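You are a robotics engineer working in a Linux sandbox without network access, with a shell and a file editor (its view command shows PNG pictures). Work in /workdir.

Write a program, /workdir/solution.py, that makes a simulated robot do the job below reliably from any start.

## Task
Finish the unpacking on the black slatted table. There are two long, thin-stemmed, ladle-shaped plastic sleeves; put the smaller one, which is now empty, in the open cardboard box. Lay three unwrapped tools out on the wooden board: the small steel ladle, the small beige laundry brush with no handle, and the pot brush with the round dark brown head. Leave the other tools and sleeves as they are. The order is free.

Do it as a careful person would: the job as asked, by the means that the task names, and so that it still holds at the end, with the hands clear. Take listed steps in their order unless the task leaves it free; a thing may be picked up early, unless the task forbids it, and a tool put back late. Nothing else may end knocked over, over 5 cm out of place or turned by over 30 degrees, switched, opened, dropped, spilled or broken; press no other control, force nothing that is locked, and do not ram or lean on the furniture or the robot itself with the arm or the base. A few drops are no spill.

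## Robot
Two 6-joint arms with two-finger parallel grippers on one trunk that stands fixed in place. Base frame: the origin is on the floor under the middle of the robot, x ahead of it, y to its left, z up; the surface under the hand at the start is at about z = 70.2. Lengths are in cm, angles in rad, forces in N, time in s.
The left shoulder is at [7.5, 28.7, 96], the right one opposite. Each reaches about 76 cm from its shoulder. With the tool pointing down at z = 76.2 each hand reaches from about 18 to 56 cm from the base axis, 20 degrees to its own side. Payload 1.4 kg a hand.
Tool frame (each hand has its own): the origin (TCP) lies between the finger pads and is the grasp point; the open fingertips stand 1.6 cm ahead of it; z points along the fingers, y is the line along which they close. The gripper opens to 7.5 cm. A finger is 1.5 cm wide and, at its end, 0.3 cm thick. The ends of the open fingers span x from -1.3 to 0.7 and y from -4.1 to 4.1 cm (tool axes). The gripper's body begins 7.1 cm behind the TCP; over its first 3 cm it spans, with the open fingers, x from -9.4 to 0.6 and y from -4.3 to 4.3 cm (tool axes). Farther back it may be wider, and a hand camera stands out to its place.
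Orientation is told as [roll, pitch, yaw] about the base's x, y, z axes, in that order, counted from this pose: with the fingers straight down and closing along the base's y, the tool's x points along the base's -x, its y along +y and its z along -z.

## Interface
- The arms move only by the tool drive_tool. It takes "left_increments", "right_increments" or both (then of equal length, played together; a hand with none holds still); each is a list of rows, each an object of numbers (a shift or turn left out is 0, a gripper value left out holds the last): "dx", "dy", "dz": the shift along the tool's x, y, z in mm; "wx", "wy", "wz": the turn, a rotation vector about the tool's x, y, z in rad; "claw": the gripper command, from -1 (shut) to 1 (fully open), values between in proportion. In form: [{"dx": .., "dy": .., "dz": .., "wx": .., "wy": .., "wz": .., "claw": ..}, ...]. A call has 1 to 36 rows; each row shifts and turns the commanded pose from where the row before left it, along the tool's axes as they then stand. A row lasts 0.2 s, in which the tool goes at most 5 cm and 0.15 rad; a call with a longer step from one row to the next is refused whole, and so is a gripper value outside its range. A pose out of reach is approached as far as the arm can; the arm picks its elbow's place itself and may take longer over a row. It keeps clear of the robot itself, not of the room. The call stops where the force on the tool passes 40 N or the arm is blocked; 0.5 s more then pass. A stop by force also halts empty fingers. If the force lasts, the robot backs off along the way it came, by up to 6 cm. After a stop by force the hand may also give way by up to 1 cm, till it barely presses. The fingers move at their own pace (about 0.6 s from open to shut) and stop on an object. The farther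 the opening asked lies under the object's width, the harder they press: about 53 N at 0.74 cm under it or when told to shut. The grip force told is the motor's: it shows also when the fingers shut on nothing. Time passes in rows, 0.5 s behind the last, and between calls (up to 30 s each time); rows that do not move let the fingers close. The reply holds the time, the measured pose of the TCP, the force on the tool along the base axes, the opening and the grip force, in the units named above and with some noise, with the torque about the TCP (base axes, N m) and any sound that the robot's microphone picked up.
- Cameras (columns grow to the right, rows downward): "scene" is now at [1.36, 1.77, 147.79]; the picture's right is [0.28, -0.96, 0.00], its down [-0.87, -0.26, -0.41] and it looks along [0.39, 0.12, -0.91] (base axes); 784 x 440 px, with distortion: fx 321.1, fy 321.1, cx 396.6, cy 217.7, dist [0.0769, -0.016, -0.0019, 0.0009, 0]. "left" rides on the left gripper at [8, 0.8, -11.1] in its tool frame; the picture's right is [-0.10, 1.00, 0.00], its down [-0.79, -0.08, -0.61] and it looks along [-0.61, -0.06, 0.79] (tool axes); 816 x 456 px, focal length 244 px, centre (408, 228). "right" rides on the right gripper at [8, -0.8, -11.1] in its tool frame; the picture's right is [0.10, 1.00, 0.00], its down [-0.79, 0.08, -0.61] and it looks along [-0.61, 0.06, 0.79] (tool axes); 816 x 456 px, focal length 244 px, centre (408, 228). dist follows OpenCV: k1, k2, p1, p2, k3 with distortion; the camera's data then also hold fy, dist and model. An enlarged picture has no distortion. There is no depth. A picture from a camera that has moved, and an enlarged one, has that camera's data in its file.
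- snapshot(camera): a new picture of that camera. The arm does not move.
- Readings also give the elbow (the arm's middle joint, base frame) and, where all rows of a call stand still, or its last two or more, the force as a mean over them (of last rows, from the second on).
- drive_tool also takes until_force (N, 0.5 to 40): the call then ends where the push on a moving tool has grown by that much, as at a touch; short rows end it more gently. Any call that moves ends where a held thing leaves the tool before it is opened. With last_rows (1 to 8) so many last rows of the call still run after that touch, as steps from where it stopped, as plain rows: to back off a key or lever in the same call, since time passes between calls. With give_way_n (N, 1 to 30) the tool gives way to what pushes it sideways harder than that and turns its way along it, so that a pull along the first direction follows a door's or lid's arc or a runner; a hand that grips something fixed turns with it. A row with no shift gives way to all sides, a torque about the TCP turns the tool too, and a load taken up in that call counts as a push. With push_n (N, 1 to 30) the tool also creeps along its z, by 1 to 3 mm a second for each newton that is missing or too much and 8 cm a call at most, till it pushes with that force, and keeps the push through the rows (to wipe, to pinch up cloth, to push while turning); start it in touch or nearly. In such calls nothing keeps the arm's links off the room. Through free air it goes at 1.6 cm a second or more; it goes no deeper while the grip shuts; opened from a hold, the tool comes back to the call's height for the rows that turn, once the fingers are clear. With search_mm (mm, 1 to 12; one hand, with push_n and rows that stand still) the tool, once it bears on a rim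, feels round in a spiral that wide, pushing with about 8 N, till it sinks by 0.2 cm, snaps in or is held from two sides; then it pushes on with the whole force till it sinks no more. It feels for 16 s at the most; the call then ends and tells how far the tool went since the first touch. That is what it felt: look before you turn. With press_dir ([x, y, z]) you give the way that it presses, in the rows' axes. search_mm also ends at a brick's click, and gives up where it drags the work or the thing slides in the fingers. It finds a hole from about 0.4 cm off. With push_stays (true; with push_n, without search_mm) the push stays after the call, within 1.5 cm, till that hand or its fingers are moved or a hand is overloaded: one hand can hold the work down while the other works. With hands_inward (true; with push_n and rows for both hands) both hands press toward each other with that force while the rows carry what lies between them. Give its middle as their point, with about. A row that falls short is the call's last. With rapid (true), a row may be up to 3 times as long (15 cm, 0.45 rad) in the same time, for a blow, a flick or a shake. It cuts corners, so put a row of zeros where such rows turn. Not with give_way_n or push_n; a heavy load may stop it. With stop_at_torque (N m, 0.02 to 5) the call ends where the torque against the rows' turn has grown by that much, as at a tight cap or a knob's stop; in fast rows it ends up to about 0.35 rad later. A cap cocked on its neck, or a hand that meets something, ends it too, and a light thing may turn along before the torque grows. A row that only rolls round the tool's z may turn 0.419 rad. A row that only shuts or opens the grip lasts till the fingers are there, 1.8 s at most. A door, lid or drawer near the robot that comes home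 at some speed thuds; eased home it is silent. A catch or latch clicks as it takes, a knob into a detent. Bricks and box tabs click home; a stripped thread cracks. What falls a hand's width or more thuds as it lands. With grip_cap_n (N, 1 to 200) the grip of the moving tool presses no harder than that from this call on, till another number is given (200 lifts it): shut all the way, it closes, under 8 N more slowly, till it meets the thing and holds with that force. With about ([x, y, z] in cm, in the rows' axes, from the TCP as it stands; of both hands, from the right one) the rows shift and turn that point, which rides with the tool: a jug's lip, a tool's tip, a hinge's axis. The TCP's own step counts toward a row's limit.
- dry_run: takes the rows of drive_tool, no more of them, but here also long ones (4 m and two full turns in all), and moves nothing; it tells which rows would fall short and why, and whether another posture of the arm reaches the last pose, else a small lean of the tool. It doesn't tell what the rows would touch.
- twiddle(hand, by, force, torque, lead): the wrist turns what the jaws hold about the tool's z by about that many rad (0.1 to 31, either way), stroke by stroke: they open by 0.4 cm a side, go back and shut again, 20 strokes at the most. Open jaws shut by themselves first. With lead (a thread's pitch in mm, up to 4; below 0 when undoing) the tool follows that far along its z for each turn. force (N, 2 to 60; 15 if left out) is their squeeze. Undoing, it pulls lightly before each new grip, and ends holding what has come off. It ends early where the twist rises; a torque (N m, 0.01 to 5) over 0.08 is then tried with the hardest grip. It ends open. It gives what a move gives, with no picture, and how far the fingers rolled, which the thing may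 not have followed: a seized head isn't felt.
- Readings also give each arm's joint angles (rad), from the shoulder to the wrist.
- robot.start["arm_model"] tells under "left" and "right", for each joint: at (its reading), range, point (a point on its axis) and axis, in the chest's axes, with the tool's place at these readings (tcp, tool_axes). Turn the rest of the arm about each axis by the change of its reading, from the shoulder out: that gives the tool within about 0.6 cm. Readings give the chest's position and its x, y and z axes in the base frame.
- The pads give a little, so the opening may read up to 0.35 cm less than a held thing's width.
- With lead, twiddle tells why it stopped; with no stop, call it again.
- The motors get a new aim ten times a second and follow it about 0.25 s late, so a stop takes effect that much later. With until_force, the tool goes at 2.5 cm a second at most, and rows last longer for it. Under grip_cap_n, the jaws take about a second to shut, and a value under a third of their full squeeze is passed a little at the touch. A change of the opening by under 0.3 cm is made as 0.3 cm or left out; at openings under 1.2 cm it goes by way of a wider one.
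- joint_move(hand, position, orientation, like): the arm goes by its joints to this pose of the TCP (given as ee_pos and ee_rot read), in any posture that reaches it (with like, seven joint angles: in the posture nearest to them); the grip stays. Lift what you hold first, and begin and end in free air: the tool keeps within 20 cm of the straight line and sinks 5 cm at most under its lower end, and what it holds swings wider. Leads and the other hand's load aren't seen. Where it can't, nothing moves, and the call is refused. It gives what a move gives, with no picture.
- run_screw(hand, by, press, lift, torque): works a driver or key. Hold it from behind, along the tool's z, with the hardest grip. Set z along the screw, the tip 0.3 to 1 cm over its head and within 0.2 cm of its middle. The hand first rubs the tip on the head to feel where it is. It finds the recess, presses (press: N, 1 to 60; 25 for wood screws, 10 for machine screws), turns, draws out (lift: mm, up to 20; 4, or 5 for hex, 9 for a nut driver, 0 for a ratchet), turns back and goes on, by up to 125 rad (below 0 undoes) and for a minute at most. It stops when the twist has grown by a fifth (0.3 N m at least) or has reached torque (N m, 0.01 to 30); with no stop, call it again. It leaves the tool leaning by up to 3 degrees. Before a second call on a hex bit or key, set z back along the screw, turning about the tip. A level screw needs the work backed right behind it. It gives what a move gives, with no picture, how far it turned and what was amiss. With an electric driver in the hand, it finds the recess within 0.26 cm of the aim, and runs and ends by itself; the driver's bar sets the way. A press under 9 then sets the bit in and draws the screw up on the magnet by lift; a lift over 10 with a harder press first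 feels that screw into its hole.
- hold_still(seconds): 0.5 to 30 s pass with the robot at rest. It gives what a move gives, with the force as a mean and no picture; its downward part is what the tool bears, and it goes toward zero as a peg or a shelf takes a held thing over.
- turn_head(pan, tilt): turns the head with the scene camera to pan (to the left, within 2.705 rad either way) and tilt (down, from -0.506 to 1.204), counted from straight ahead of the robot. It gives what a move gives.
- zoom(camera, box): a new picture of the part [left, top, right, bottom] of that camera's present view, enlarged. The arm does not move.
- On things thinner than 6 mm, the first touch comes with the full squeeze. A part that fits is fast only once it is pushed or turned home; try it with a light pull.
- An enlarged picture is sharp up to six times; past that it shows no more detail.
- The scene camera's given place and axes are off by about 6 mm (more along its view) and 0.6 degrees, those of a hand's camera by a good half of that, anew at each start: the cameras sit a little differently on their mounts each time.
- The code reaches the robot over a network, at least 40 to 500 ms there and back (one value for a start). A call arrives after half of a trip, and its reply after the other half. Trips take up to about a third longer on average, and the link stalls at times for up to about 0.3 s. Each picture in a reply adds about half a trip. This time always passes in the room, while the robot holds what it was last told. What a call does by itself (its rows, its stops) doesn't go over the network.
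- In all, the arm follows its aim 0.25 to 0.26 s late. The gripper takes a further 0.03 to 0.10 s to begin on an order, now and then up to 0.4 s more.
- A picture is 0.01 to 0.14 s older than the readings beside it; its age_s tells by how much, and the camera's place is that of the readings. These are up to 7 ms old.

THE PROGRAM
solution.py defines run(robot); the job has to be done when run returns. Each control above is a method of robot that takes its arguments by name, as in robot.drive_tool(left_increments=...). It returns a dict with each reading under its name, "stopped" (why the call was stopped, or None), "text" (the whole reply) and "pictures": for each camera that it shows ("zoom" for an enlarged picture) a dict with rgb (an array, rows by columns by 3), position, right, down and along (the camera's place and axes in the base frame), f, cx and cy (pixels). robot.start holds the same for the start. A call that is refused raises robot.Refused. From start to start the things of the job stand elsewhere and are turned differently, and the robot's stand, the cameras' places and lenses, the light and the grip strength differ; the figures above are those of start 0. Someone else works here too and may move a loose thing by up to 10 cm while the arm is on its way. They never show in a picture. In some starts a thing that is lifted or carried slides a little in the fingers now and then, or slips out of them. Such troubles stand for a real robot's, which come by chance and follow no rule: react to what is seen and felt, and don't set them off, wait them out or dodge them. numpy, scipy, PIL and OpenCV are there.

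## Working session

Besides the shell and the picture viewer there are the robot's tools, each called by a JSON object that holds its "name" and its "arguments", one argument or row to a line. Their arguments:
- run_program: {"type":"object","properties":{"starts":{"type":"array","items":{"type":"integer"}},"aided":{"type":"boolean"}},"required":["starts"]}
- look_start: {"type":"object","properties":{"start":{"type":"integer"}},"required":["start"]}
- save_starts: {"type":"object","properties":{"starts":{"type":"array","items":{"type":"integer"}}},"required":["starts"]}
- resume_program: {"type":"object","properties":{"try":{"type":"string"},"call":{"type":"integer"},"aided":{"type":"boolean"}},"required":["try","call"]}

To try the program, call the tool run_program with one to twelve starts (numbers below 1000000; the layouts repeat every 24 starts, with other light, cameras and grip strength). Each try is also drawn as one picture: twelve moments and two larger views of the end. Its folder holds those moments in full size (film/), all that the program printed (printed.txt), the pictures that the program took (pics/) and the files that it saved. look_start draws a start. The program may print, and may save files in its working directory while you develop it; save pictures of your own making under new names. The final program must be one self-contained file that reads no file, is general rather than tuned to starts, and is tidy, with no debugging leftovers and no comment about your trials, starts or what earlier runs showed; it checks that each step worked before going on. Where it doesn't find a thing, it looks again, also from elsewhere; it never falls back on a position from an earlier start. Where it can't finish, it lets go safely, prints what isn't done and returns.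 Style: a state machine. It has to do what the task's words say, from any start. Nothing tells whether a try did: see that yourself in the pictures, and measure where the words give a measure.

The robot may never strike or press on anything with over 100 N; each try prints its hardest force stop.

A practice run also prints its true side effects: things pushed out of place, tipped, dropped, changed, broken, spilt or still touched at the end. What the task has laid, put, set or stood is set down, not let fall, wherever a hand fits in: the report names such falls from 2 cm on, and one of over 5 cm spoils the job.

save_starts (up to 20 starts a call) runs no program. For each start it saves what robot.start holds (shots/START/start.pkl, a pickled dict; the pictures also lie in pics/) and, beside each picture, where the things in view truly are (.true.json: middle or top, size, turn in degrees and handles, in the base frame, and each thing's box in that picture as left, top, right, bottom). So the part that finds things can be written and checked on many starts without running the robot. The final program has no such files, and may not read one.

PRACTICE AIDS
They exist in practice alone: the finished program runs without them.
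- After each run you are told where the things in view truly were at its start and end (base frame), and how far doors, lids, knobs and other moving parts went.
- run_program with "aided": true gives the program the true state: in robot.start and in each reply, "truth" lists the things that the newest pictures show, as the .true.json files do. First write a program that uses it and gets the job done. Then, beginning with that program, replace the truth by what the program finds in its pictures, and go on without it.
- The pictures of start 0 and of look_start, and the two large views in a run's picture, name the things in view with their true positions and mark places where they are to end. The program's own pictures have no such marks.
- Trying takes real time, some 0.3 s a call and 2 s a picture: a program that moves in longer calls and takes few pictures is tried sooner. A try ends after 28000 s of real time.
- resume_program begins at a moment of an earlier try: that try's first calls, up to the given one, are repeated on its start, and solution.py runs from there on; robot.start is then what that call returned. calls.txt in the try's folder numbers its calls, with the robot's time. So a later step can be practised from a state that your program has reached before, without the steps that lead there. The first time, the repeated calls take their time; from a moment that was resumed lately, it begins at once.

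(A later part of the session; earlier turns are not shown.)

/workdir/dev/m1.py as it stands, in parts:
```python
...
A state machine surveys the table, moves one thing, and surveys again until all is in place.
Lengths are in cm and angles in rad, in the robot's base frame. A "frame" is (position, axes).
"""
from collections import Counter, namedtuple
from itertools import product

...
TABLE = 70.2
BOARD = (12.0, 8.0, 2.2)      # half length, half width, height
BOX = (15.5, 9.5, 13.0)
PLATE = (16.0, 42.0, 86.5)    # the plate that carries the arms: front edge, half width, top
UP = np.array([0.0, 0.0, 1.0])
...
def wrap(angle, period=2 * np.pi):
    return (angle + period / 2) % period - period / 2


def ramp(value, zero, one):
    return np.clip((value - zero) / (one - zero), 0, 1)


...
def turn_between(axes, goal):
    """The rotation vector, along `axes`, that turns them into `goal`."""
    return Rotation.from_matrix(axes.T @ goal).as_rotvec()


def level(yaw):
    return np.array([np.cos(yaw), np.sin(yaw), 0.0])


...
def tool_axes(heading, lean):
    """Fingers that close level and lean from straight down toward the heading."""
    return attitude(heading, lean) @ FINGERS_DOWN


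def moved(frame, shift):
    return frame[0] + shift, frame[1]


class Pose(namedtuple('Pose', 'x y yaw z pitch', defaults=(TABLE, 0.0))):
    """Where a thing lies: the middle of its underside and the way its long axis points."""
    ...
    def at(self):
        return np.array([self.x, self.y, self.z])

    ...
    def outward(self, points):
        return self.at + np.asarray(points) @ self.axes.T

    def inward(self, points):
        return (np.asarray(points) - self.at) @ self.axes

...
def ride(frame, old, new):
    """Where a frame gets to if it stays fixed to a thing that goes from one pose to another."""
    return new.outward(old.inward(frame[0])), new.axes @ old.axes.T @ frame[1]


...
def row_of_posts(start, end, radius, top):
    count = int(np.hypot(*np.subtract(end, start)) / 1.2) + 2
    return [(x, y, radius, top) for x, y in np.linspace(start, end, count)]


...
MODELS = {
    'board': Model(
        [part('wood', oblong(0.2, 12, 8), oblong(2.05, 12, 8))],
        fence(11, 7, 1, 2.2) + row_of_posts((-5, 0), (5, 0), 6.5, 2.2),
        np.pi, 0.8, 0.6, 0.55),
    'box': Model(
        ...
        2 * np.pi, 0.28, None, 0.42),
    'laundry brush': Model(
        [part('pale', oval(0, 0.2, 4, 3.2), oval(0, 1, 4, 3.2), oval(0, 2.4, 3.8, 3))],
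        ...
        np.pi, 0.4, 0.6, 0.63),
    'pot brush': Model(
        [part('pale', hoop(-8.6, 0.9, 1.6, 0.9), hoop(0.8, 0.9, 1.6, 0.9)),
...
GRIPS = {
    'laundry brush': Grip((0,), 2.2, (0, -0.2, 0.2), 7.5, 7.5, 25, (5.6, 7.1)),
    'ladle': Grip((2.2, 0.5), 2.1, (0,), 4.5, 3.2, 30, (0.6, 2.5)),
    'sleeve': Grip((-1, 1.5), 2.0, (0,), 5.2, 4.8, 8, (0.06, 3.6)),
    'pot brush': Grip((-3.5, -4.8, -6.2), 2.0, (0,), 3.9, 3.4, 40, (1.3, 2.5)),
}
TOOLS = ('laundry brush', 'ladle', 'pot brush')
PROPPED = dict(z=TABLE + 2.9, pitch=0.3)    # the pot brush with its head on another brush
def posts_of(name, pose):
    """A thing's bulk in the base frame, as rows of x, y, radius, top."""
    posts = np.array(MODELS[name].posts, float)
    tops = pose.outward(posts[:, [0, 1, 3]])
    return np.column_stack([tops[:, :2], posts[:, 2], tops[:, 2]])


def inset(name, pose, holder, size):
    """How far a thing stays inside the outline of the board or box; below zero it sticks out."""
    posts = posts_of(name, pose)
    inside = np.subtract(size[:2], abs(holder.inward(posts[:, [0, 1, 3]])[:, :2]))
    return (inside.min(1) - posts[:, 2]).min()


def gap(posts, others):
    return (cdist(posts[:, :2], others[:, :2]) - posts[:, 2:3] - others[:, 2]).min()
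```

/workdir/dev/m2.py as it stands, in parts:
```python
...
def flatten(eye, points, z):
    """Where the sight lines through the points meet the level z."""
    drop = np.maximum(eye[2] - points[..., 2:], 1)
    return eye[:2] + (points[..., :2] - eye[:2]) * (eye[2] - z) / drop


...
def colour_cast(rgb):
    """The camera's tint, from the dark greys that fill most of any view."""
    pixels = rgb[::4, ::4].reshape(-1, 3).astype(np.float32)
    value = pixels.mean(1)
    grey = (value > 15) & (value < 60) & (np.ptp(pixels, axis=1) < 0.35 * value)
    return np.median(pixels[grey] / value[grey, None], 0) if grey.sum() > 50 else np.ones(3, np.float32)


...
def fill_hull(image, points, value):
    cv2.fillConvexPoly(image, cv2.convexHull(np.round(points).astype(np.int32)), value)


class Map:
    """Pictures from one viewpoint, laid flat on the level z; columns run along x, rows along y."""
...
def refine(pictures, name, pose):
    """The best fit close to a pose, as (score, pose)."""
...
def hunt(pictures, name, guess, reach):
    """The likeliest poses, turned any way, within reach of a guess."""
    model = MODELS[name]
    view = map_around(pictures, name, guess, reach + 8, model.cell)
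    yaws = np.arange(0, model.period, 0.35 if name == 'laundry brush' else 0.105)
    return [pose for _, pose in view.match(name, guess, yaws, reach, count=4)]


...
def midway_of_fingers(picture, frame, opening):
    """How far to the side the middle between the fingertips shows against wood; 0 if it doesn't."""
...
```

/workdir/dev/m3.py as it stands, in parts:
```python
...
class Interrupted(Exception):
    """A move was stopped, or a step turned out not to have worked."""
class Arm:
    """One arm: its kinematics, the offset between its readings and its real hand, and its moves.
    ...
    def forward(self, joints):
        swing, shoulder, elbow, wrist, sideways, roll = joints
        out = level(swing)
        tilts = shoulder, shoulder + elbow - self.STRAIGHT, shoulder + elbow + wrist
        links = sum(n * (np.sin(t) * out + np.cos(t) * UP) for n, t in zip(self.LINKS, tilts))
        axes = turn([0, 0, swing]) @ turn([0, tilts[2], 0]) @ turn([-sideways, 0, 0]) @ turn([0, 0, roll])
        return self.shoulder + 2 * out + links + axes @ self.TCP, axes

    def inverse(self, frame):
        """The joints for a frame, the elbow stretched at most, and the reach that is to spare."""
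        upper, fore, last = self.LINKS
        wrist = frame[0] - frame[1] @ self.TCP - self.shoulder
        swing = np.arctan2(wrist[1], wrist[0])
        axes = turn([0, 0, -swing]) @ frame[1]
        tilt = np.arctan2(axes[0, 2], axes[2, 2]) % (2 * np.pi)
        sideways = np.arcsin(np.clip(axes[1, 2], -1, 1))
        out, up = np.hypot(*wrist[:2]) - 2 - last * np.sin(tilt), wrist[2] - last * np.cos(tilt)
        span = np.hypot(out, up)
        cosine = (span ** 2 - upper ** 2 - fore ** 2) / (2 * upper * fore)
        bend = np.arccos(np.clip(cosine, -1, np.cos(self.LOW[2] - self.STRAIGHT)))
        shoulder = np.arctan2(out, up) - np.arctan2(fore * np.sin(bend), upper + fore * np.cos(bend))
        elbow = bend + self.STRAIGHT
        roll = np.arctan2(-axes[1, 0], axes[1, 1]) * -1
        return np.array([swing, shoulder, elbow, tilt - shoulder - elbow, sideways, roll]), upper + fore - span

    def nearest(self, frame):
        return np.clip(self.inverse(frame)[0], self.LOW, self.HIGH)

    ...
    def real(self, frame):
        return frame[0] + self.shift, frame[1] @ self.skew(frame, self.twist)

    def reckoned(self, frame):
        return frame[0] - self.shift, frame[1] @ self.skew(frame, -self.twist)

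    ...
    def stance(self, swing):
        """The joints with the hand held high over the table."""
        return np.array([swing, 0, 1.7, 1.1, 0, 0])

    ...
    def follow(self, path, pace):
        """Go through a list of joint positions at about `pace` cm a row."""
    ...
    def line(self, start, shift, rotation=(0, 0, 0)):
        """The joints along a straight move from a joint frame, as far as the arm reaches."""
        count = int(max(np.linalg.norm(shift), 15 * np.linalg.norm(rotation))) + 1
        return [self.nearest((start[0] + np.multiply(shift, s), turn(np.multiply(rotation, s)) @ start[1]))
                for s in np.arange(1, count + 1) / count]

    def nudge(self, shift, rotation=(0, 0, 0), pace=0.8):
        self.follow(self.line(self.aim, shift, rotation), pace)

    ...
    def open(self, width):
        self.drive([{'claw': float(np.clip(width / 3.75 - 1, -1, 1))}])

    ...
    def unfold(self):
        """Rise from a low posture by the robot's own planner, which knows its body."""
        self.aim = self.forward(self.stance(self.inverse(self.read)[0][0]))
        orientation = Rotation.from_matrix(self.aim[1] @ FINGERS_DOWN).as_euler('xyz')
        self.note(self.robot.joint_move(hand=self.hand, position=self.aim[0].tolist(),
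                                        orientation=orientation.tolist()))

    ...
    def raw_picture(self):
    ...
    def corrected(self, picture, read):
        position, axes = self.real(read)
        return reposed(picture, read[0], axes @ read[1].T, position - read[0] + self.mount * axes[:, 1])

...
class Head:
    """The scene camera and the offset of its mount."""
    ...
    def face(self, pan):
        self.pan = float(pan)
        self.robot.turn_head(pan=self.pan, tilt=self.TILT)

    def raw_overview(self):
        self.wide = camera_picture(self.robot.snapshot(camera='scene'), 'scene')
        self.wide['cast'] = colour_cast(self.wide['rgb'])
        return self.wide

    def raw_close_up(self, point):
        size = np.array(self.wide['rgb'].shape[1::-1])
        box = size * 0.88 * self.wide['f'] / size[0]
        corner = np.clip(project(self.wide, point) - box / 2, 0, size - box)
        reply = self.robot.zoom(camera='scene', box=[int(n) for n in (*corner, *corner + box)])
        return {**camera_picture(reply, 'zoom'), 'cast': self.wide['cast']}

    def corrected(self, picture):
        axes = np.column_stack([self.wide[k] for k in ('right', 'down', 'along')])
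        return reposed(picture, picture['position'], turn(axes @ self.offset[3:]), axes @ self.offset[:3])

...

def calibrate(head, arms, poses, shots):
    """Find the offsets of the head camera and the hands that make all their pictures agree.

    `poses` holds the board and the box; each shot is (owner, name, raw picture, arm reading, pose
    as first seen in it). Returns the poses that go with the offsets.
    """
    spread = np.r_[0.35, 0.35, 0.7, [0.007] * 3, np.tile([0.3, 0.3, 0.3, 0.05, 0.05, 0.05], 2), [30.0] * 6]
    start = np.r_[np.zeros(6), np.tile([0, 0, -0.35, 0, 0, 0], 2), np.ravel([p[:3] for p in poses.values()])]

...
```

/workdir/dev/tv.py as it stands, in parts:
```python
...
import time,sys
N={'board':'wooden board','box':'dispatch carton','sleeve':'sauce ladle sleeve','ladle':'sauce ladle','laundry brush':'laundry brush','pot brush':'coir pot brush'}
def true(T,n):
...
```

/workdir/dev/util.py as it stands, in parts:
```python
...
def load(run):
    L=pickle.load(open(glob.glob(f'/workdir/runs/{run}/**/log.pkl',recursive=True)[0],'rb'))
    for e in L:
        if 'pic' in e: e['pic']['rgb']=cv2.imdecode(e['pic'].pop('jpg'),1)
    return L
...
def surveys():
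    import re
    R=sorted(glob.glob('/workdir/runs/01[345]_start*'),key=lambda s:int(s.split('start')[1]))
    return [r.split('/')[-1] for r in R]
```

```bash
cd /workdir/dev; sed -i 's/roll = np.arctan2(-axes\[1, 0\], axes\[1, 1\]) \* -1/roll = np.arctan2(axes[1, 0], axes[1, 1])/' m3.py
cat > m4.py <<'E'
# ------------------------------------------------------------------ what is where

class World:
    """The poses of the known things, and a map of everything else on the table."""

    ROBOT = np.array(row_of_posts((PLATE[0] - 1, -41), (PLATE[0] - 1, 41), 1, PLATE[2] + 0.5)
                     + [(0, y, 15, PLATE[2] + 0.5) for y in (-27, -14, 0, 14, 27)]
                     + [(6, y, 6.5, 125) for y in (-30, 30)] + [(0, 0, 6, 160)], float)

    def __init__(self):
        self.poses = {}
        self.clutter = np.zeros((0, 4))
        self.table = self.bare = None

    def support(self, pose):
        """The height of what lies under a place: the board, the box's floor or the table."""
        for name, size, height in (('board', BOARD, BOARD[2]), ('box', BOX, 0.4)):
            if name in self.poses and (abs(self.poses[name].inward(pose.at)[:2]) < size[:2]).all():
                return TABLE + height
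        return TABLE

    def restings(self, eye, name, pose):
        """The ways a thing could lie that would be seen where this pose is."""
        if name not in GRIPS:
            return [pose]
        ways = []
        for way in [dict(z=self.support(pose), pitch=0.0)] + [PROPPED] * (name == 'pot brush'):
            x, y = flatten(eye, pose.at + 1.5 * UP, way['z'] + 1.5)
            ways.append(pose._replace(x=x, y=y, **way))
        return ways

    def best_of(self, pictures, name, guesses):
        eye = pictures[0]['position']
        fits = [refine(pictures, name, way) for guess in guesses for way in self.restings(eye, name, guess)]
        return max(fits, key=lambda fit: fit[0])

    def find(self, pictures, name, around=None, reach=14.0, lenience=0.0):
        """Look where the thing was last, then all round; note and return its pose, or None."""
        sure = MODELS[name].sure - lenience
        last = self.poses.get(name)
        score, pose = self.best_of(pictures, name, [last]) if last else (0, None)
        if score < sure + 0.08:
            guess = around or last
            guesses = [guess] + [guess._replace(**PROPPED)] * (name == 'pot brush' and not guess.pitch)
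            others = [other for guess in guesses for other in hunt(pictures, name, guess, reach)]
            score, pose = max((score, pose), self.best_of(pictures, name, others), key=lambda fit: fit[0])
        if score < sure:
            return None
        self.poses[name] = pose
        return pose

    def map_table(self, pictures, middle):
        """Tell the bare black table from whatever else shows besides the known things."""
        view = self.table = Map(pictures, middle.at[:2] - 60, middle.at[:2] + 60, TABLE + 0.8, 0.4)
        value = view.rgb.max(-1)
        busy = np.uint8(value > max(60, 2.3 * np.percentile(value[view.seen > 0], 20)))
        busy = cv2.morphologyEx(busy, cv2.MORPH_OPEN, np.ones((3, 3)))
        known, hidden = np.zeros_like(busy), np.uint8(view.seen == 0)
        for name, pose in self.poses.items():
            for _, points in MODELS[name].parts:
                fill_hull(hidden if name in ('box', 'cup') else known, view.cells(pose.outward(points)), 1)
        busy[cv2.dilate(known | hidden, np.ones((5, 5))) > 0] = 0
        rows, columns = np.nonzero(busy[::2, ::2])
        places = view.low + np.column_stack([columns, rows]) * 2 * view.cell
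        self.clutter = np.column_stack([places, np.tile([0.4, TABLE + 2.2], (len(places), 1))])
        self.bare = cv2.distanceTransform(1 - (busy | hidden), cv2.DIST_L2, 5) * view.cell

    def obstacles(self, without=None):
        known = [posts_of(name, pose) for name, pose in self.poses.items() if name != without]
        return np.vstack([self.ROBOT, self.clutter] + known)

    def elbow_room(self, name, places):
        """For rows of x, y, yaw: how much bare table would be left all round the thing lying there."""
        posts = np.array(MODELS[name].posts)
        discs = spread_out(posts, places)
        cells = (discs - self.table.low) / self.table.cell
        bare = self.bare.copy()
        for other, pose in self.poses.items():
            if other != name:
                cover = np.ones(bare.shape, np.uint8)
                for x, y, radius, _ in posts_of(other, pose):
                    centre = np.round(((x, y) - self.table.low) / self.table.cell).astype(int)
                    cv2.circle(cover, tuple(centre.tolist()), round(radius / self.table.cell), 0, -1)
                bare = np.minimum(bare, cv2.distanceTransform(cover, cv2.DIST_L2, 5) * self.table.cell)
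        return (map_coordinates(bare, [cells[..., 1], cells[..., 0]], order=1) - posts[:, 2]).min(-1)

    def in_place(self, name):
        pose = self.poses.get(name)
        if pose is None:
            return False
        if name == 'sleeve':
            return inset(name, pose, self.poses['box'], BOX) > -1.0
        earlier = [other for other in TOOLS[:TOOLS.index(name)] if self.in_place(other)]
        return (inset(name, pose, self.poses['board'], BOARD) > -1.2
                and all(gap(posts_of(name, pose), posts_of(o, self.poses[o])) > -1.0 for o in earlier))


def spread_out(posts, places):
    """The middles of a thing's posts for each row of x, y, yaw."""
    turned = (posts[:, 0] + 1j * posts[:, 1]) * np.exp(1j * places[..., 2:3])
    return np.stack([places[..., :1] + turned.real, places[..., 1:2] + turned.imag], -1)


# ------------------------------------------------------------------ planning

# A hold: the arm, where along the thing it grips, its heading from the thing's axis, and its lean.
Hold = namedtuple('Hold', 'arm place heading lean')
Plan = namedtuple('Plan', 'merit name hold target drag', defaults=(False,))
LEANS = np.radians([-20, -10, 0, 10, 20, 28, 35, 41, 46, 50, 54])
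FEASIBLE = 0.1
DRAG_HEIGHT, DRAG_OPENING = 4.1, 3.2


def hold_frame(name, pose, hold, drag=False):
    height = DRAG_HEIGHT if drag else GRIPS[name].height
    return pose.outward([hold.place, 0, height]), tool_axes(pose.yaw + hold.heading, hold.lean)


def hand_pucks(frame, opening):
    """The hand as upright cylinders: rows of x, y, radius, bottom, and the clearance wanted."""
    half = opening / 2
    pair = [(0.3, half + 0.1, 1.2, 0.45, 1), (-0.9, half + 0.1, 1.2, 0.45, 1),
            (-0.5, half + 0.3, -2, 1, 1.5), (-2.2, half + 0.3, -2, 1, 1.5),
            (-1, half + 1, -5.5, 1.7, 2), (-4.5, half + 1, -5.5, 1.7, 2),
            (-1.6, 3.2, -9, 2.3, 2.5), (-7.2, 3.2, -9, 2.3, 2.5)]
    single = [(-4.4, 0, -14, 4, 3), (-4.4, 0, -21, 4.5, 3), (-9, 0, -19, 3.5, 3),
              (3.5, 0, -11.1, 1, 3), (8, 0, -11.1, 1.8, 3)]
    balls = np.array([(x, s * y, z, r, want) for x, y, z, r, want in pair for s in (1, -1)] + single)
    centres = frame[0] + balls[:, :3] @ frame[1].T
    bottoms = centres[:, 2] - balls[:, 3]
    bottoms[:4] += 0.8    # the fingertips are meant to come close to what a thing lies on
    return np.column_stack([centres[:, :2], balls[:, 3], bottoms, balls[:, 4]])


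def load_pucks(name, pose):
    posts = np.array(MODELS[name].posts, float)
    bottoms = pose.outward(posts[:, :3] * [1, 1, 0])
    return np.column_stack([bottoms[:, :2], posts[:, 2], bottoms[:, 2] - 1, np.full(len(posts), 3)])


def room(pucks, posts):
    """The least clearance, as a share of what is wanted; heights are known twice as well as places."""
    near = posts[np.hypot(*(posts[:, :2] - pucks[0, :2]).T) < 26 + posts[:, 2]]
    beside = cdist(pucks[:, :2], near[:, :2]) - pucks[:, 2:3] - near[:, 2]
    clearance = np.maximum(beside, 2 * (pucks[:, 3:4] - near[:, 3])).min(1, initial=99)
    return (np.minimum(clearance, 2 * (pucks[:, 3] - TABLE)) / pucks[:, 4]).min()


class Planner:
    """Chooses how to move one thing in the world as it now stands."""

    def __init__(self, world, arms, name):
        self.world, self.arms, self.name = world, arms, name
        self.grip = GRIPS[name]
        self.posts = world.obstacles(without=name)
        self.targets = self.places_in_box() if name == 'sleeve' else self.places_on_board()

    def comfort(self, arm, frame, opening):
        ease = arm.ease(frame)
        return min(ease, room(hand_pucks(frame, opening), self.posts)) if ease > 0 else ease

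    def holds(self, pose):
        """The feasible ways to take the thing, as (comfort, flaw, hold), best first."""
        found, own = [], posts_of(self.name, pose)
        for arm, place, skew, flip, lean in product(self.arms, self.grip.places, self.grip.skews, (0, np.pi), LEANS):
            hold = Hold(arm, place, skew + flip, lean)
            frame = hold_frame(self.name, pose, hold)
            comfort = self.comfort(arm, frame, self.grip.opening)
            if comfort > FEASIBLE and room(hand_pucks(frame, 0)[-2:], own) > FEASIBLE:
                flaw = 0.1 * self.grip.places.index(place) + 1.5 * abs(skew) + 0.25 * abs(lean - 0.15)
                found.append((comfort, flaw, hold))
        return sorted(found, key=lambda option: option[1] - option[0])

    def pair_up(self, pose, holds, targets):
        """The best plan from some holds and some (worth, target), or None."""
        best = None
        for (comfort, flaw, hold), (worth, target) in product(holds, targets):
            if best and comfort - flaw + worth <= best.merit:
                continue
            frame = ride(hold_frame(self.name, pose, hold), pose, target)
            least = min(comfort, self.comfort(hold.arm, frame, self.grip.release))
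            if least > FEASIBLE and (not best or least - flaw + worth > best.merit):
                best = Plan(least - flaw + worth, self.name, hold, target)
        return best

    def places_in_box(self):
        box, found = self.world.poses['box'], []
        for x, y, skew, flip in product((0, -1.5, 1.5), (0, -2, 2), (0, -0.2, 0.2, -0.35, 0.35), (0, np.pi)):
            target = Pose(*box.outward([x, y, 0])[:2], box.yaw + skew + flip, TABLE + 0.6)
            spare = inset(self.name, target, box, BOX)
            if spare > 1.6:
                found.append((0.2 * (min(spare, 3.5) - 3.5), target))
        return sorted(found, key=lambda option: -option[0])

    def places_on_board(self):
        """Places for this tool that leave the most room for all three, by many random climbs at once."""
        board, poses = self.world.poses['board'], self.world.poses
        rng, count = np.random.default_rng(0), 160
        places, strides = {}, {}
        for name in TOOLS:
            yaw = poses[name].yaw - board.yaw if name in poses else 0.0
            if name != self.name and self.world.in_place(name):
                places[name], strides[name] = np.tile([*board.inward(poses[name].at)[:2], yaw], (count, 1)), 0
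            elif name == 'laundry brush':
                places[name], strides[name] = rng.uniform(-1, 1, (count, 3)) * [8, 4, np.pi], [1, 1, 0]
            else:
                along = [0, 0, np.round(wrap(yaw) / np.pi) * np.pi]
                places[name], strides[name] = rng.uniform(-1, 1, (count, 3)) * [2, 5, 0.3] + along, [1, 1, 0.08]
        posts = {name: np.array(MODELS[name].posts) for name in TOOLS}

        def slack(places):
            discs = {name: spread_out(posts[name], places[name]) for name in TOOLS}
            gaps = [((BOARD[:2] - abs(discs[name])).min(-1) - posts[name][:, 2]).min(-1) + 0.3 for name in TOOLS]
            for a, b in zip(TOOLS, TOOLS[1:] + TOOLS[:1]):
                apart = np.linalg.norm(discs[a][:, :, None] - discs[b][:, None], axis=-1)
                gaps.append((apart - posts[a][:, 2:3] - posts[b][:, 2]).min((1, 2)))
            return -np.log(np.exp(-3 * np.array(gaps)).sum(0)) / 3

        value = slack(places)
        for stride in np.geomspace(1.5, 0.08, 250):
            tried = {name: places[name] + stride * rng.normal(size=(count, 3)) * strides[name] for name in TOOLS}
            new = slack(tried)
            for name in TOOLS:
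                places[name][new > value] = tried[name][new > value]
            value = np.maximum(value, new)
        return [(0.7 * (value[k] - value.max()),
                 Pose(*board.outward([*places[self.name][k, :2], 0])[:2],
                      board.yaw + places[self.name][k, 2], TABLE + BOARD[2]))
                for k in np.argsort(-value)[:80] if value[k] > value.max() - 1.2]

    def direct(self, pose):
        return self.pair_up(pose, self.holds(pose)[:24], self.targets)

    def bare_spots(self, yaws, cost):
        """Poses on bare table, cheapest first; cost takes rows of x, y, yaw."""
        places = np.array(list(product(range(10, 75, 2), range(-75, 76, 2), yaws)), float)
        spare = self.world.elbow_room(self.name, places)
        places, spare = places[spare > 1.5], spare[spare > 1.5]
        costs = cost(places) - 0.2 * np.minimum(spare, 4)
        return [(-costs[k], Pose(*places[k])) for k in np.argsort(costs)]

    def first_that_helps(self, plans):
        """Of plans that end on the table, an early one from which the thing can go straight to its place."""
        best = None
        for plan in islice(filter(None, plans), 40):
            onward = self.direct(plan.target)
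            if onward and (not best or plan.merit + onward.merit > best[0]):
                best = plan.merit + onward.merit, plan
                if onward.merit > 0.65:
                    break
        return best and best[1]

    def relay(self, pose, holds):
        """Put the thing down where it can be taken anew, by the other hand if need be."""
        home = self.world.poses['box' if self.name == 'sleeve' else 'board']
        spots = self.bare_spots(np.arange(0, 2 * np.pi, np.pi / 12),
                                lambda p: 0.01 * np.hypot(p[:, 0] - home.x, p[:, 1] - home.y)
                                + 0.3 * abs(wrap(p[:, 2] - home.yaw, np.pi)))
        plans = (self.pair_up(pose, holds[:6], [spot]) for spot in spots[:1500] if spot[1].distance(pose) > 3)
        return self.first_that_helps(plan for plan in plans if plan and plan.merit - spots[0][0] > -0.3)

    def drag_to(self, pose, spot):
        path = [Pose(*place) for place in np.linspace(pose[:3], spot[:3], 6)]
        spare = self.world.elbow_room(self.name, np.array(path)[:, :3])
        if spare[1:].min() < min(1.0, spare[0]):
            return None
        best = None
        for arm, slant, lean in product(self.arms, (0, -0.35, 0.35), LEANS[4:9]):
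            heading = np.arctan2(*(path[2].at - arm.shoulder)[1::-1]) + slant - path[2].yaw
            hold = Hold(arm, 0, heading, lean)
            if arm.ease(hold_frame(self.name, pose, hold, True)) > FEASIBLE:
                comfort = min(self.comfort(arm, hold_frame(self.name, p, hold, True), DRAG_OPENING) for p in path)
                merit = comfort - 0.2 * (abs(slant) + lean)
                if comfort > 0.4 and (not best or merit > best.merit):
                    best = Plan(merit, self.name, hold, spot, True)
        return best

    def drag(self, pose):
        """Draw the flat brush under the fingertips to where they can get round it."""
        spots = self.bare_spots(pose.yaw + np.array([0, -0.35, 0.35, -0.7, 0.7]),
                                lambda p: 0.04 * np.hypot(p[:, 0] - pose.x, p[:, 1] - pose.y)
                                + 0.3 * abs(p[:, 2] - pose.yaw))
        handy = (spot for _, spot in spots[:1500] if spot.distance(pose) > 3 and any(
            arm.ease(moved(hold_frame(self.name, spot, Hold(arm, 0, flip, lean)), 2 * level(spot.yaw + flip))) == 1
            for arm, flip, lean in product(self.arms, (0, np.pi), LEANS[2:7:2])))
        return self.first_that_helps(self.drag_to(pose, spot) for spot in handy)

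    def plan(self):
        pose = self.world.poses[self.name]
        holds = self.holds(pose)
        direct = self.pair_up(pose, holds[:24], self.targets)
        if self.name == 'laundry brush' and pose.z == TABLE and not (direct and direct.merit > 0.25):
            return self.drag(pose) or direct or self.relay(pose, holds)
        return direct or self.relay(pose, holds)


def route(world, arm, goal, load=None):
    """Joints up, across and down to a frame, as low as clears everything; load is (name, pose, frame)."""
    posts = world.obstacles(without=load and load[0])
    goal, best = arm.reckoned(goal), None

    def clearance(joints):
        frame = arm.real(arm.forward(joints))
        pucks = hand_pucks(frame, arm.opening) - [0, 0, 0, 1, 0]
        if load:
            name, pose, taken = load
            carried = load_pucks(name, pose)
            points = frame[0] + (carried[:, [0, 1, 3]] - taken[0]) @ taken[1] @ frame[1].T
            pucks = np.vstack([pucks, np.column_stack([points[:, :2], carried[:, 2], points[:, 2], carried[:, 4]])])
        pucks[:, 4] = 4.5
        return room(pucks, posts)

    for height in range(81, 100, 3):
        rise = arm.line(arm.aim, UP * max(0, height - arm.aim[0][2]))
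        fall = arm.line(goal, UP * max(0, height - goal[0][2]))[::-1] + [arm.nearest(goal)]
        across = list(np.linspace(rise[-1], fall[0], 25))
        least = min(map(clearance, across))
        if not best or least > best[0]:
            best = least, rise + across + fall
        if least >= 1:
            break
    return best[1]


E
sed -i 's/from itertools import product/from itertools import islice, product/' m1.py
cat > m5.py <<'E'
# ------------------------------------------------------------------ the state machine

class Job:
    """Each state is a method that does one step, checks it and returns the next state."""

    ORDER = ('laundry brush', 'ladle', 'sleeve', 'pot brush')
    TRIES = 8          # moves begun for any one thing
    TROUBLES = 25      # interruptions in all
    PARKED = 1.2       # the swing at which an arm is out of the way and out of sight
    FREE, LADEN = 3.2, 1.5    # cm a row

    def __init__(self, robot):
        self.robot = robot
        self.arms = [Arm(robot, 'left'), Arm(robot, 'right')]
        self.head = Head(robot)
        self.world = World()
        self.tries, self.scouted = Counter(), Counter()
        self.troubles = 0
        self.plan = None
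        self.load = None    # while a thing is held: (name, its pose as taken, the hand's frame then)
        self.middle = None

    def run(self):
        state = self.begin
        while state:
            try:
                state = state()
            except (Interrupted, self.robot.Refused) as trouble:
                print('Interrupted in %s: %s' % (state.__name__, trouble))
                self.troubles += 1
                if self.troubles > self.TROUBLES + 3:
                    state = self.report
                else:
                    state = self.recover if self.troubles < self.TROUBLES else self.finish

    @property
    def arm(self):
        return self.plan.hold.arm

    def travel(self, arm, frame):
        arm.follow(route(self.world, arm, frame, self.load), self.LADEN if self.load else self.FREE)

    def park(self):
        for arm in self.arms:
            home = arm.forward(arm.stance(arm.side * self.PARKED))
            if np.linalg.norm(arm.aim[0] - home[0]) > 1:
                self.travel(arm, arm.real(home))

    # -- getting to know the place

    def begin(self):
        for arm in self.arms:
            if arm.read[0][2] < 96:
                arm.unfold()
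        self.park()
        return self.orient

    def orient(self):
        """Turn the head until the board and the box are found, then face the work."""
        poses = self.world.poses
        for pan in (0.0, -0.7, 0.7, -1.4, 1.4):
            self.head.face(pan)
            view = [self.head.corrected(self.head.raw_overview())]
            for name in ('board', 'box'):
                if name not in poses:
                    self.world.find(view, name, Pose(*55 * level(pan)[:2], 0), 55)
            if 'board' in poses and 'box' in poses:
                self.head.face(np.arctan2(*(poses['board'].at + poses['box'].at)[1::-1]))
                self.middle = Pose(*52 * level(self.head.pan)[:2], 0)
                return self.calibrate
        return self.finish

    def calibrate(self):
        """Show the board or the box to each hand and both to the head, and bring the views to agree."""
        poses, shots = self.world.poses, []
        for arm in self.arms:
            name = min(('board', 'box'), key=lambda n: np.linalg.norm(poses[n].at - arm.shoulder))
            pose, size = poses[name], BOARD if name == 'board' else BOX
            offset = (pose.at - arm.shoulder)[:2]
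            heading, distance = np.arctan2(*offset[::-1]), np.linalg.norm(offset)
            if distance > 75:
                continue
            depth = abs(level(heading - pose.yaw)[:2]) @ size[:2]
            lean = 0.7 * ramp(distance, 45, 70)
            above = pose.at + (size[2] + 12) * UP - (depth - 7) * level(heading)
            arm.open(5.0)
            self.travel(arm, (above, tool_axes(heading, lean)))
            picture = arm.raw_picture()
            arm.mount = -midway_of_fingers(picture, arm.read, arm.opening)
            shots.append((arm, name, picture, arm.read, refine([picture], name, refine([picture], name, pose)[1])[1]))
            self.park()
        before = dict(poses)
        self.head.raw_overview()
        for name in ('board', 'box'):
            picture = self.head.raw_close_up(poses[name].at + 4 * UP)
            seen = self.world.find([self.head.corrected(p) for p in (self.head.wide, picture)], name)
            if not seen or seen.distance(before[name]) > 2:
                raise Interrupted('the %s has moved' % name)
            shots.append((self.head, name, picture, None, seen))
        poses.update(calibrate(self.head, self.arms, {name: poses[name] for name in ('board', 'box')}, shots))
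        return self.survey

    def survey(self):
        """With the arms out of the way, find everything anew."""
        self.park()
        pictures = self.head.pictures()
        for name in MODELS:
            if not self.world.find(pictures, name, self.middle, 55) and name in GRIPS:
                self.world.poses.pop(name, None)
        self.world.map_table(pictures, self.middle)
        return self.choose

    def scout(self):
        """Look for what the head can't see with the hand cameras, from all round."""
        missing = [name for name in self.ORDER if name not in self.world.poses]
        self.scouted.update(missing)
        for arm in self.arms:
            arm.open(7.5)
            for swing in (1.2, 0.4, -0.3, -0.9):
                self.travel(arm, arm.forward(arm.stance(arm.side * swing)))
                picture = arm.picture()
                below = Pose(*arm.frame[0][:2], 0)
                missing = [name for name in missing if not self.world.find([picture], name, below, 30)]
                if not missing:
                    break
            self.park()
            if not missing:
                break
        return self.choose

    # -- deciding

    def choose(self):
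        todo = [name for name in self.ORDER if not self.world.in_place(name) and self.tries[name] < self.TRIES]
        if any(name not in self.world.poses and self.scouted[name] < 3 for name in todo):
            return self.scout
        for name in todo:
            self.plan = name in self.world.poses and Planner(self.world, self.arms, name).plan()
            if self.plan:
                self.tries[name] += 1
                return self.approach
        return self.finish

    def replan(self):
        """Find a place for what the hand holds: its goal if that can be reached, else bare table."""
        name, pose, _ = self.load
        planner = Planner(self.world, self.arms, name)
        holds = [(1, 0, self.plan.hold)]
        plan = planner.pair_up(pose, holds, planner.targets) or planner.relay(pose, holds)
        self.plan = plan or self.plan._replace(target=pose)
        return self.carry

    # -- moving one thing

    def pick_frame(self, height=0.0):
        plan = self.plan
        return moved(hold_frame(plan.name, self.world.poses[plan.name], plan.hold, plan.drag), height * UP)

    def put_frame(self, height=0.0):
        _, pose, frame = self.load
        return moved(ride(frame, pose, self.plan.target), height * UP)

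    def approach(self):
        for other in self.arms:
            if other is not self.arm:
                home = other.forward(other.stance(other.side * self.PARKED))
                if np.linalg.norm(other.aim[0] - home[0]) > 1:
                    self.travel(other, other.real(home))
        self.arm.open(7.5)
        self.travel(self.arm, self.pick_frame(6.0))
        return self.align

    def align(self):
        """Come down over the thing in steps, looking at it from the hand each time."""
        name, arm = self.plan.name, self.arm
        planned = self.world.poses[name]
        for step, height in enumerate((6.0, 3.4, 3.4, 3.4)):
            expected = self.world.poses[name]
            arm.settle(self.pick_frame(height), tries=3 if step else 1)
            seen = self.world.find([arm.picture()], name, lenience=0.1)
            if not seen:
                raise Interrupted('the hand does not see the %s' % name)
            if seen.distance(planned) > 3 or abs(wrap(seen.yaw - planned.yaw)) > 0.35 or seen.z != planned.z:
                return self.choose
            if step and seen.distance(expected) < 0.6:
                break
        arm.settle(self.pick_frame(3.4))
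        return self.drag if self.plan.drag else self.grasp

    def grasp(self):
        name, arm, grip = self.plan.name, self.arm, GRIPS[self.plan.name]
        goal = self.pick_frame()
        arm.open(grip.opening)
        arm.settle(goal, tries=1)
        arm.settle(goal, tries=2, within=0.25, firm=0.7)
        off = arm.frame[0] - goal[0]
        if off[2] > 1.1:
            raise Interrupted('the fingers did not get down round the %s' % name)
        arm.shut(grip.force)
        if not grip.widths[0] < arm.opening < grip.widths[1]:
            raise Interrupted('the fingers closed to %.1f cm on the %s' % (arm.opening, name))
        sideways = goal[1][:, 1]
        self.load = name, self.world.poses[name], moved(goal, off - (off @ sideways) * sideways)
        return self.carry

    def drag(self):
        """Press lightly on the brush and draw it over the table."""
        name, arm, target = self.plan.name, self.arm, self.plan.target
        pose, start = self.world.poses[name], self.pick_frame()
        arm.open(DRAG_OPENING)
        arm.settle(moved(start, 1.2 * UP))
        height = arm.frame[0][2]
        for pressed in np.arange(1, 8) * 0.6:
            arm.nudge(-0.6 * UP)
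            if pressed - (height - arm.frame[0][2]) > 1.2 and arm.frame[0][2] < start[0][2] + 0.7:
                break
        shift = target.at - pose.at
        arm.nudge(shift * (1 + 1.5 / np.linalg.norm(shift)), wrap(target.yaw - pose.yaw) * UP, pace=0.7)
        arm.nudge(5 * UP - 0.7 * shift / np.linalg.norm(shift))
        self.world.poses[name] = target
        return self.survey

    def holding(self):
        low, high = GRIPS[self.load[0]].widths
        return low < self.arm.opening < high + 0.5

    def carry(self):
        self.travel(self.arm, self.put_frame(self.hover()))
        if not self.holding():
            raise Interrupted('the %s is no longer in the hand' % self.plan.name)
        return self.set_down

    def hover(self):
        return 17.0 if self.plan.target.z == TABLE + 0.6 else 5.0

    def destination_moved(self):
        """Look whether the board or box under the target is still where it was."""
        if self.plan.target.z not in (TABLE + 0.6, TABLE + BOARD[2]):
            return False
        name = 'box' if self.plan.name == 'sleeve' else 'board'
        old = self.world.poses[name]
        riders = [n for n in GRIPS if n != self.plan.name and n in self.world.poses
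                  and self.world.poses[n].z == self.plan.target.z]
        new = self.world.find([self.head.corrected(self.head.raw_overview())], name, lenience=0.2)
        if not new or new.distance(old) < 1.5 and abs(wrap(new.yaw - old.yaw, np.pi)) < 0.1:
            self.world.poses[name] = old
            return False
        new = new._replace(yaw=old.yaw + wrap(new.yaw - old.yaw, np.pi))
        for rider in riders:
            pose = self.world.poses[rider]
            x, y, _ = new.outward(old.inward(pose.at))
            self.world.poses[rider] = pose._replace(x=x, y=y, yaw=pose.yaw + new.yaw - old.yaw)
        return True

    def set_down(self):
        name, arm = self.plan.name, self.arm
        arm.settle(self.put_frame(self.hover()), tries=2, within=0.3)
        if self.destination_moved():
            return self.replan
        arm.settle(self.put_frame(2.0), tries=2, within=0.3)
        arm.settle(self.put_frame(-0.1), tries=1)
        arm.settle(self.put_frame(-0.1), tries=2, within=0.3, firm=0.7)
        if self.destination_moved():
            return self.replan
        if arm.frame[0][2] > self.put_frame()[0][2] + 1.7:
            raise Interrupted('the %s does not come down to its place' % name)
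        self.let_go()
        self.world.poses[name] = self.plan.target
        return self.survey

    def let_go(self):
        self.load = None
        self.arm.open(GRIPS[self.plan.name].release)
        self.arm.nudge(4 * UP)

    # -- trouble and the end

    def recover(self):
        if self.middle is None:
            return self.begin
        if self.world.table is None:
            self.park()
            return self.calibrate
        if self.load and self.holding():
            self.arm.nudge(3 * UP)
            return self.replan
        if self.plan:
            self.let_go()
        return self.survey

    def finish(self):
        """Put back what is still held and take the hands away."""
        if self.load:
            self.plan = self.plan._replace(target=self.load[1])
            self.travel(self.arm, self.put_frame(0.3))
            self.let_go()
        self.park()
        return self.report

    def report(self):
        ready = 'board' in self.world.poses and 'box' in self.world.poses
        left = [name for name in self.ORDER if not (ready and self.world.in_place(name))]
        print('Not done: %s.' % ', '.join(left) if left else 'Done: the sleeve is in the box, the tools on the board.')


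def run(robot):
    Job(robot).run()
E
cat > tail.py <<'E'


# ---- dev logging
import pickle as _pk, time as _tm
_N={'board':'wooden board','box':'dispatch carton','sleeve':'sauce ladle sleeve','ladle':'sauce ladle','laundry brush':'laundry brush','pot brush':'coir pot brush','cup':'paper cup'}
class _Spy:
    def __init__(s,r): s._r=r; s.start=r.start; s.Refused=r.Refused; s.truth={}; s.t=0; s.calls=0; s.see(r.start)
    def see(s,r):
        s.t=r.get('time',s.t)
        for t in r.get('truth') or []:
            if t['name']=='laundry brush' and any(u['name']=='laundry brush sleeve' and np.hypot(*np.subtract(u['centre'],t['centre'])[:2])<2.5 for u in r['truth']): continue
            s.truth[t['name']]=t
        return r
    def __getattr__(s,k):
        def f(**kw):
            s.calls+=1; r=s.see(getattr(s._r,k)(**kw))
            if 'out of reach' in r.get('text',''): _log('TEXT',[l for l in r['text'].split('\n') if 'out of reach' in l][0][:200])
            return r
        return f
_L=[];_P=[];_S=[None];_pics={}
def _log(*a): _L.append('%3d %5.1f '%(_S[0].calls,_S[0].t)+' '.join(str(x) for x in a))
def _f(v,d=1): return '['+' '.join('%.*f'%(d,x) for x in v)+']'
def _terr(name,pose):
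    t=_S[0].truth.get(_N[name])
    if not t or not pose: return ''
    c=np.array(t['centre'][:2]); y=np.radians(t.get('yaw',0))
    if name=='sleeve':
        k=np.array(t['corners']); a=(k[0]+k[1])/2; b=(k[2]+k[3])/2; c=((a+b)/2)[:2]; y=np.arctan2(*(a-b)[1::-1])
    if name=='pot brush' and t['tilt']>10: c=c+.47*level(y)[:2]
    return 'err '+_f([*(pose.at[:2]-c),np.degrees(wrap(pose.yaw-y,MODELS[name].period))])
def _keep(p):
    k=id(p['rgb'])
    if k not in _pics: _pics[k]=(p['rgb'],len(_pics),cv2.imencode('.jpg',p['rgb'],[1,95])[1],cv2.imencode('.png',p['clear'])[1])
    return {**{a:b for a,b in p.items() if a not in('rgb','clear')},'id':_pics[k][1]}
def _patch():
    f0=World.find; b0=World.best_of; sc=[]
    def best_of(s,*a): r=b0(s,*a); sc.append(round(r[0],2)); return r
    def find(s,pictures,name,*a,**k):
        sc.clear(); last=s.poses.get(name); ps=dict(s.poses); r=f0(s,pictures,name,*a,**k)
        _P.append(dict(pics=[_keep(p) for p in pictures],name=name,last=last and tuple(last),found=r and tuple(r),truth=dict(_S[0].truth),poses={n:tuple(p) for n,p in ps.items()}))
        _log('  find#%d'%(len(_P)-1),'hand' if pictures[0]['position'][2]<135 else 'head',name,sc,r and _f([r.x,r.y,np.degrees(r.yaw),r.z]),_terr(name,r)); return r
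    World.find=find; World.best_of=best_of
    s0=Arm.settle
    def settle(s,goal,*a,**k):
        s0(s,goal,*a,**k); p,R=s.frame; _log('    settle',_f(goal[0]),'off tool-xy/z',_f([(p-goal[0])@np.cross(goal[1][:,1],UP),(p-goal[0])@goal[1][:,1],(p-goal[0])[2]],2),'rot',_f(np.degrees(turn_between(goal[1],R))))
    Arm.settle=settle
    h0=Arm.shut
    def shut(s,f): h0(s,f); _log('    shut',s.opening)
    Arm.shut=shut
    for n in 'begin orient calibrate survey scout choose replan approach align grasp drag carry set_down recover finish'.split():
        def mk(n,g):
            def st(s):
                t=_tm.process_time(); _log(n.upper()); r=g(s)
                if n in('choose','replan') and s.plan and r.__name__ in('approach','carry'):
                    p=s.plan; _log('  plan',p.name,'drag' if p.drag else '',p.hold.arm.hand,'merit %.2f place %.1f head %.0f lean %.0f'%(p.merit,p.hold.place,np.degrees(p.hold.heading),np.degrees(p.hold.lean)),'->',_f([p.target.x,p.target.y,np.degrees(wrap(p.target.yaw)),p.target.z]),'cpu %.1f'%(_tm.process_time()-t))
                if n=='calibrate':
                    _log('  head',_f(s.head.offset[:3]),_f(np.degrees(s.head.offset[3:]),2),*[a.hand+_f(a.shift,2)+_f(np.degrees(a.twist))+'%.2f'%a.mount for a in s.arms],*[k+_terr(k,s.world.poses[k]) for k in('board','box')])
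                return r
            st.__name__=n; return st
        setattr(Job,n,mk(n,getattr(Job,n)))
    c0=calibrate
    def cal(head,arms,poses,shots):
        _P.append(dict(name='cal',poses={n:tuple(p) for n,p in poses.items()},truth=dict(_S[0].truth),mounts=[a.mount for a in arms],wide=_keep(head.wide),shots=[('head' if o is head else o.hand,n,_keep(p),r,tuple(f)) for o,n,p,r,f in shots]))
        return c0(head,arms,poses,shots)
    globals()['calibrate']=cal
def run(robot):
    _S[0]=_Spy(robot); _patch(); pr=print
    globals()['print']=lambda *a:(_log('PRINT',*a),pr(*a))
    try: Job(_S[0]).run()
    finally:
        open('log.txt','w').write('\n'.join(_L)+'\n'); _pk.dump((_P,{v[1]:v[2:] for v in _pics.values()}),open('finds.pkl','wb'))
E
cat > mk.sh <<'E'
cd /workdir/dev; cat m1.py m2.py m3.py m4.py m5.py > m.py
if [ "$1" = final ]; then cp m.py ../solution.py; else cat m.py tail.py > ../solution.py; fi
E
sh mk.sh
cat > tp.py <<'E'
import sys,time,pickle,numpy as np
from util import load,surveys
import m,tv
from m import *
def world_of(run):
    L=load(run); T=L[-1]['truth']; pics=[L[0]['pic']]+[e['pic'] for e in L if e['tag']=='tile']; cast=colour_cast(L[0]['pic']['rgb'])
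    for p in pics: p['cast']=cast; p['clear']=np.full(p['rgb'].shape[:2],255,np.uint8); p['position']=np.array(p['position'])
    w=World()
    for n in tv.N: w.poses[n]=Pose(*tv.true(T,n))
    b=w.poses['board']; w.poses['cup']=Pose(b.x+15.5,b.y-12,0)
    return w,pics
class R: start=pickle.load(open('../shots/0/start.pkl','rb'))
def txt(p): return 'NONE' if not p else '%s%s %.2f x%.1f l%.0f>(%.0f,%.0f,%.0f)'%('D' if p.drag else '',p.hold.arm.hand[0],p.merit,p.hold.place,np.degrees(p.hold.lean),p.target.x,p.target.y,np.degrees(wrap(p.target.yaw)))
if __name__=='__main__':
  for run in surveys():
    k=run.split('start')[1]
    if k=='1' or len(sys.argv)>1 and k not in sys.argv[1:]: continue
    w,pics=world_of(run); arms=[Arm(R,'left'),Arm(R,'right')]; t=time.time(); out=k.ljust(3)
    true=dict(w.poses)
    for n in w.poses: w.poses[n]=refine(pics,n,w.poses[n])[1]
    e=np.mean([w.poses[n].at-true[n].at for n in('sleeve','laundry brush','pot brush')],0)
    w.map_table(pics,Pose(52,-5,0)); w.poses=true; w.clutter[:,:2]-=e[:2]; w.table.low=w.table.low-e[:2]
    for n in Job.ORDER:
        for i in range(3):
            p=Planner(w,arms,n).plan(); out+=txt(p)+' '
            if not p: break
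            w.poses[n]=p.target
            if w.in_place(n): break
        out+='| '
    print(out,'%.0fs'%(time.time()-t),flush=True)
E
time python tp.py 0 8 2
```

```text
0  r 0.89 x0.0 l28>(34,-28,-156) | r 0.99 x2.2 l10>(40,-23,-7) | r 0.33 x-1.0 l28>(35,18,79) | l 0.95 x-4.8 l54>(40,-11,0) r 0.34 x-3.5 l10>(39,-32,14) |  23s
2  Dr 0.93 x0.0 l20>(56,-23,-120) r 0.74 x0.0 l10>(34,-28,166) | r 1.57 x2.2 l-10>(36,-13,-180) r -0.06 x0.5 l28>(35,-23,-173) | r 0.38 x-1.0 l20>(30,18,79) | l 1.46 x-3.5 l46>(38,-11,0) r 0.53 x-6.2 l10>(38,-33,14) |  41s
8  Dr 0.53 x0.0 l46>(60,-27,122) r 0.92 x0.0 l28>(34,-28,-156) | r 0.99 x2.2 l10>(40,-23,-7) | r -0.08 x-1.0 l35>(35,24,84) | l 1.00 x-4.8 l54>(40,-11,0) r 0.34 x-3.5 l10>(39,-32,14) |  23s
real	1m27.437s
user	1m27.139s
sys	0m0.484s
```

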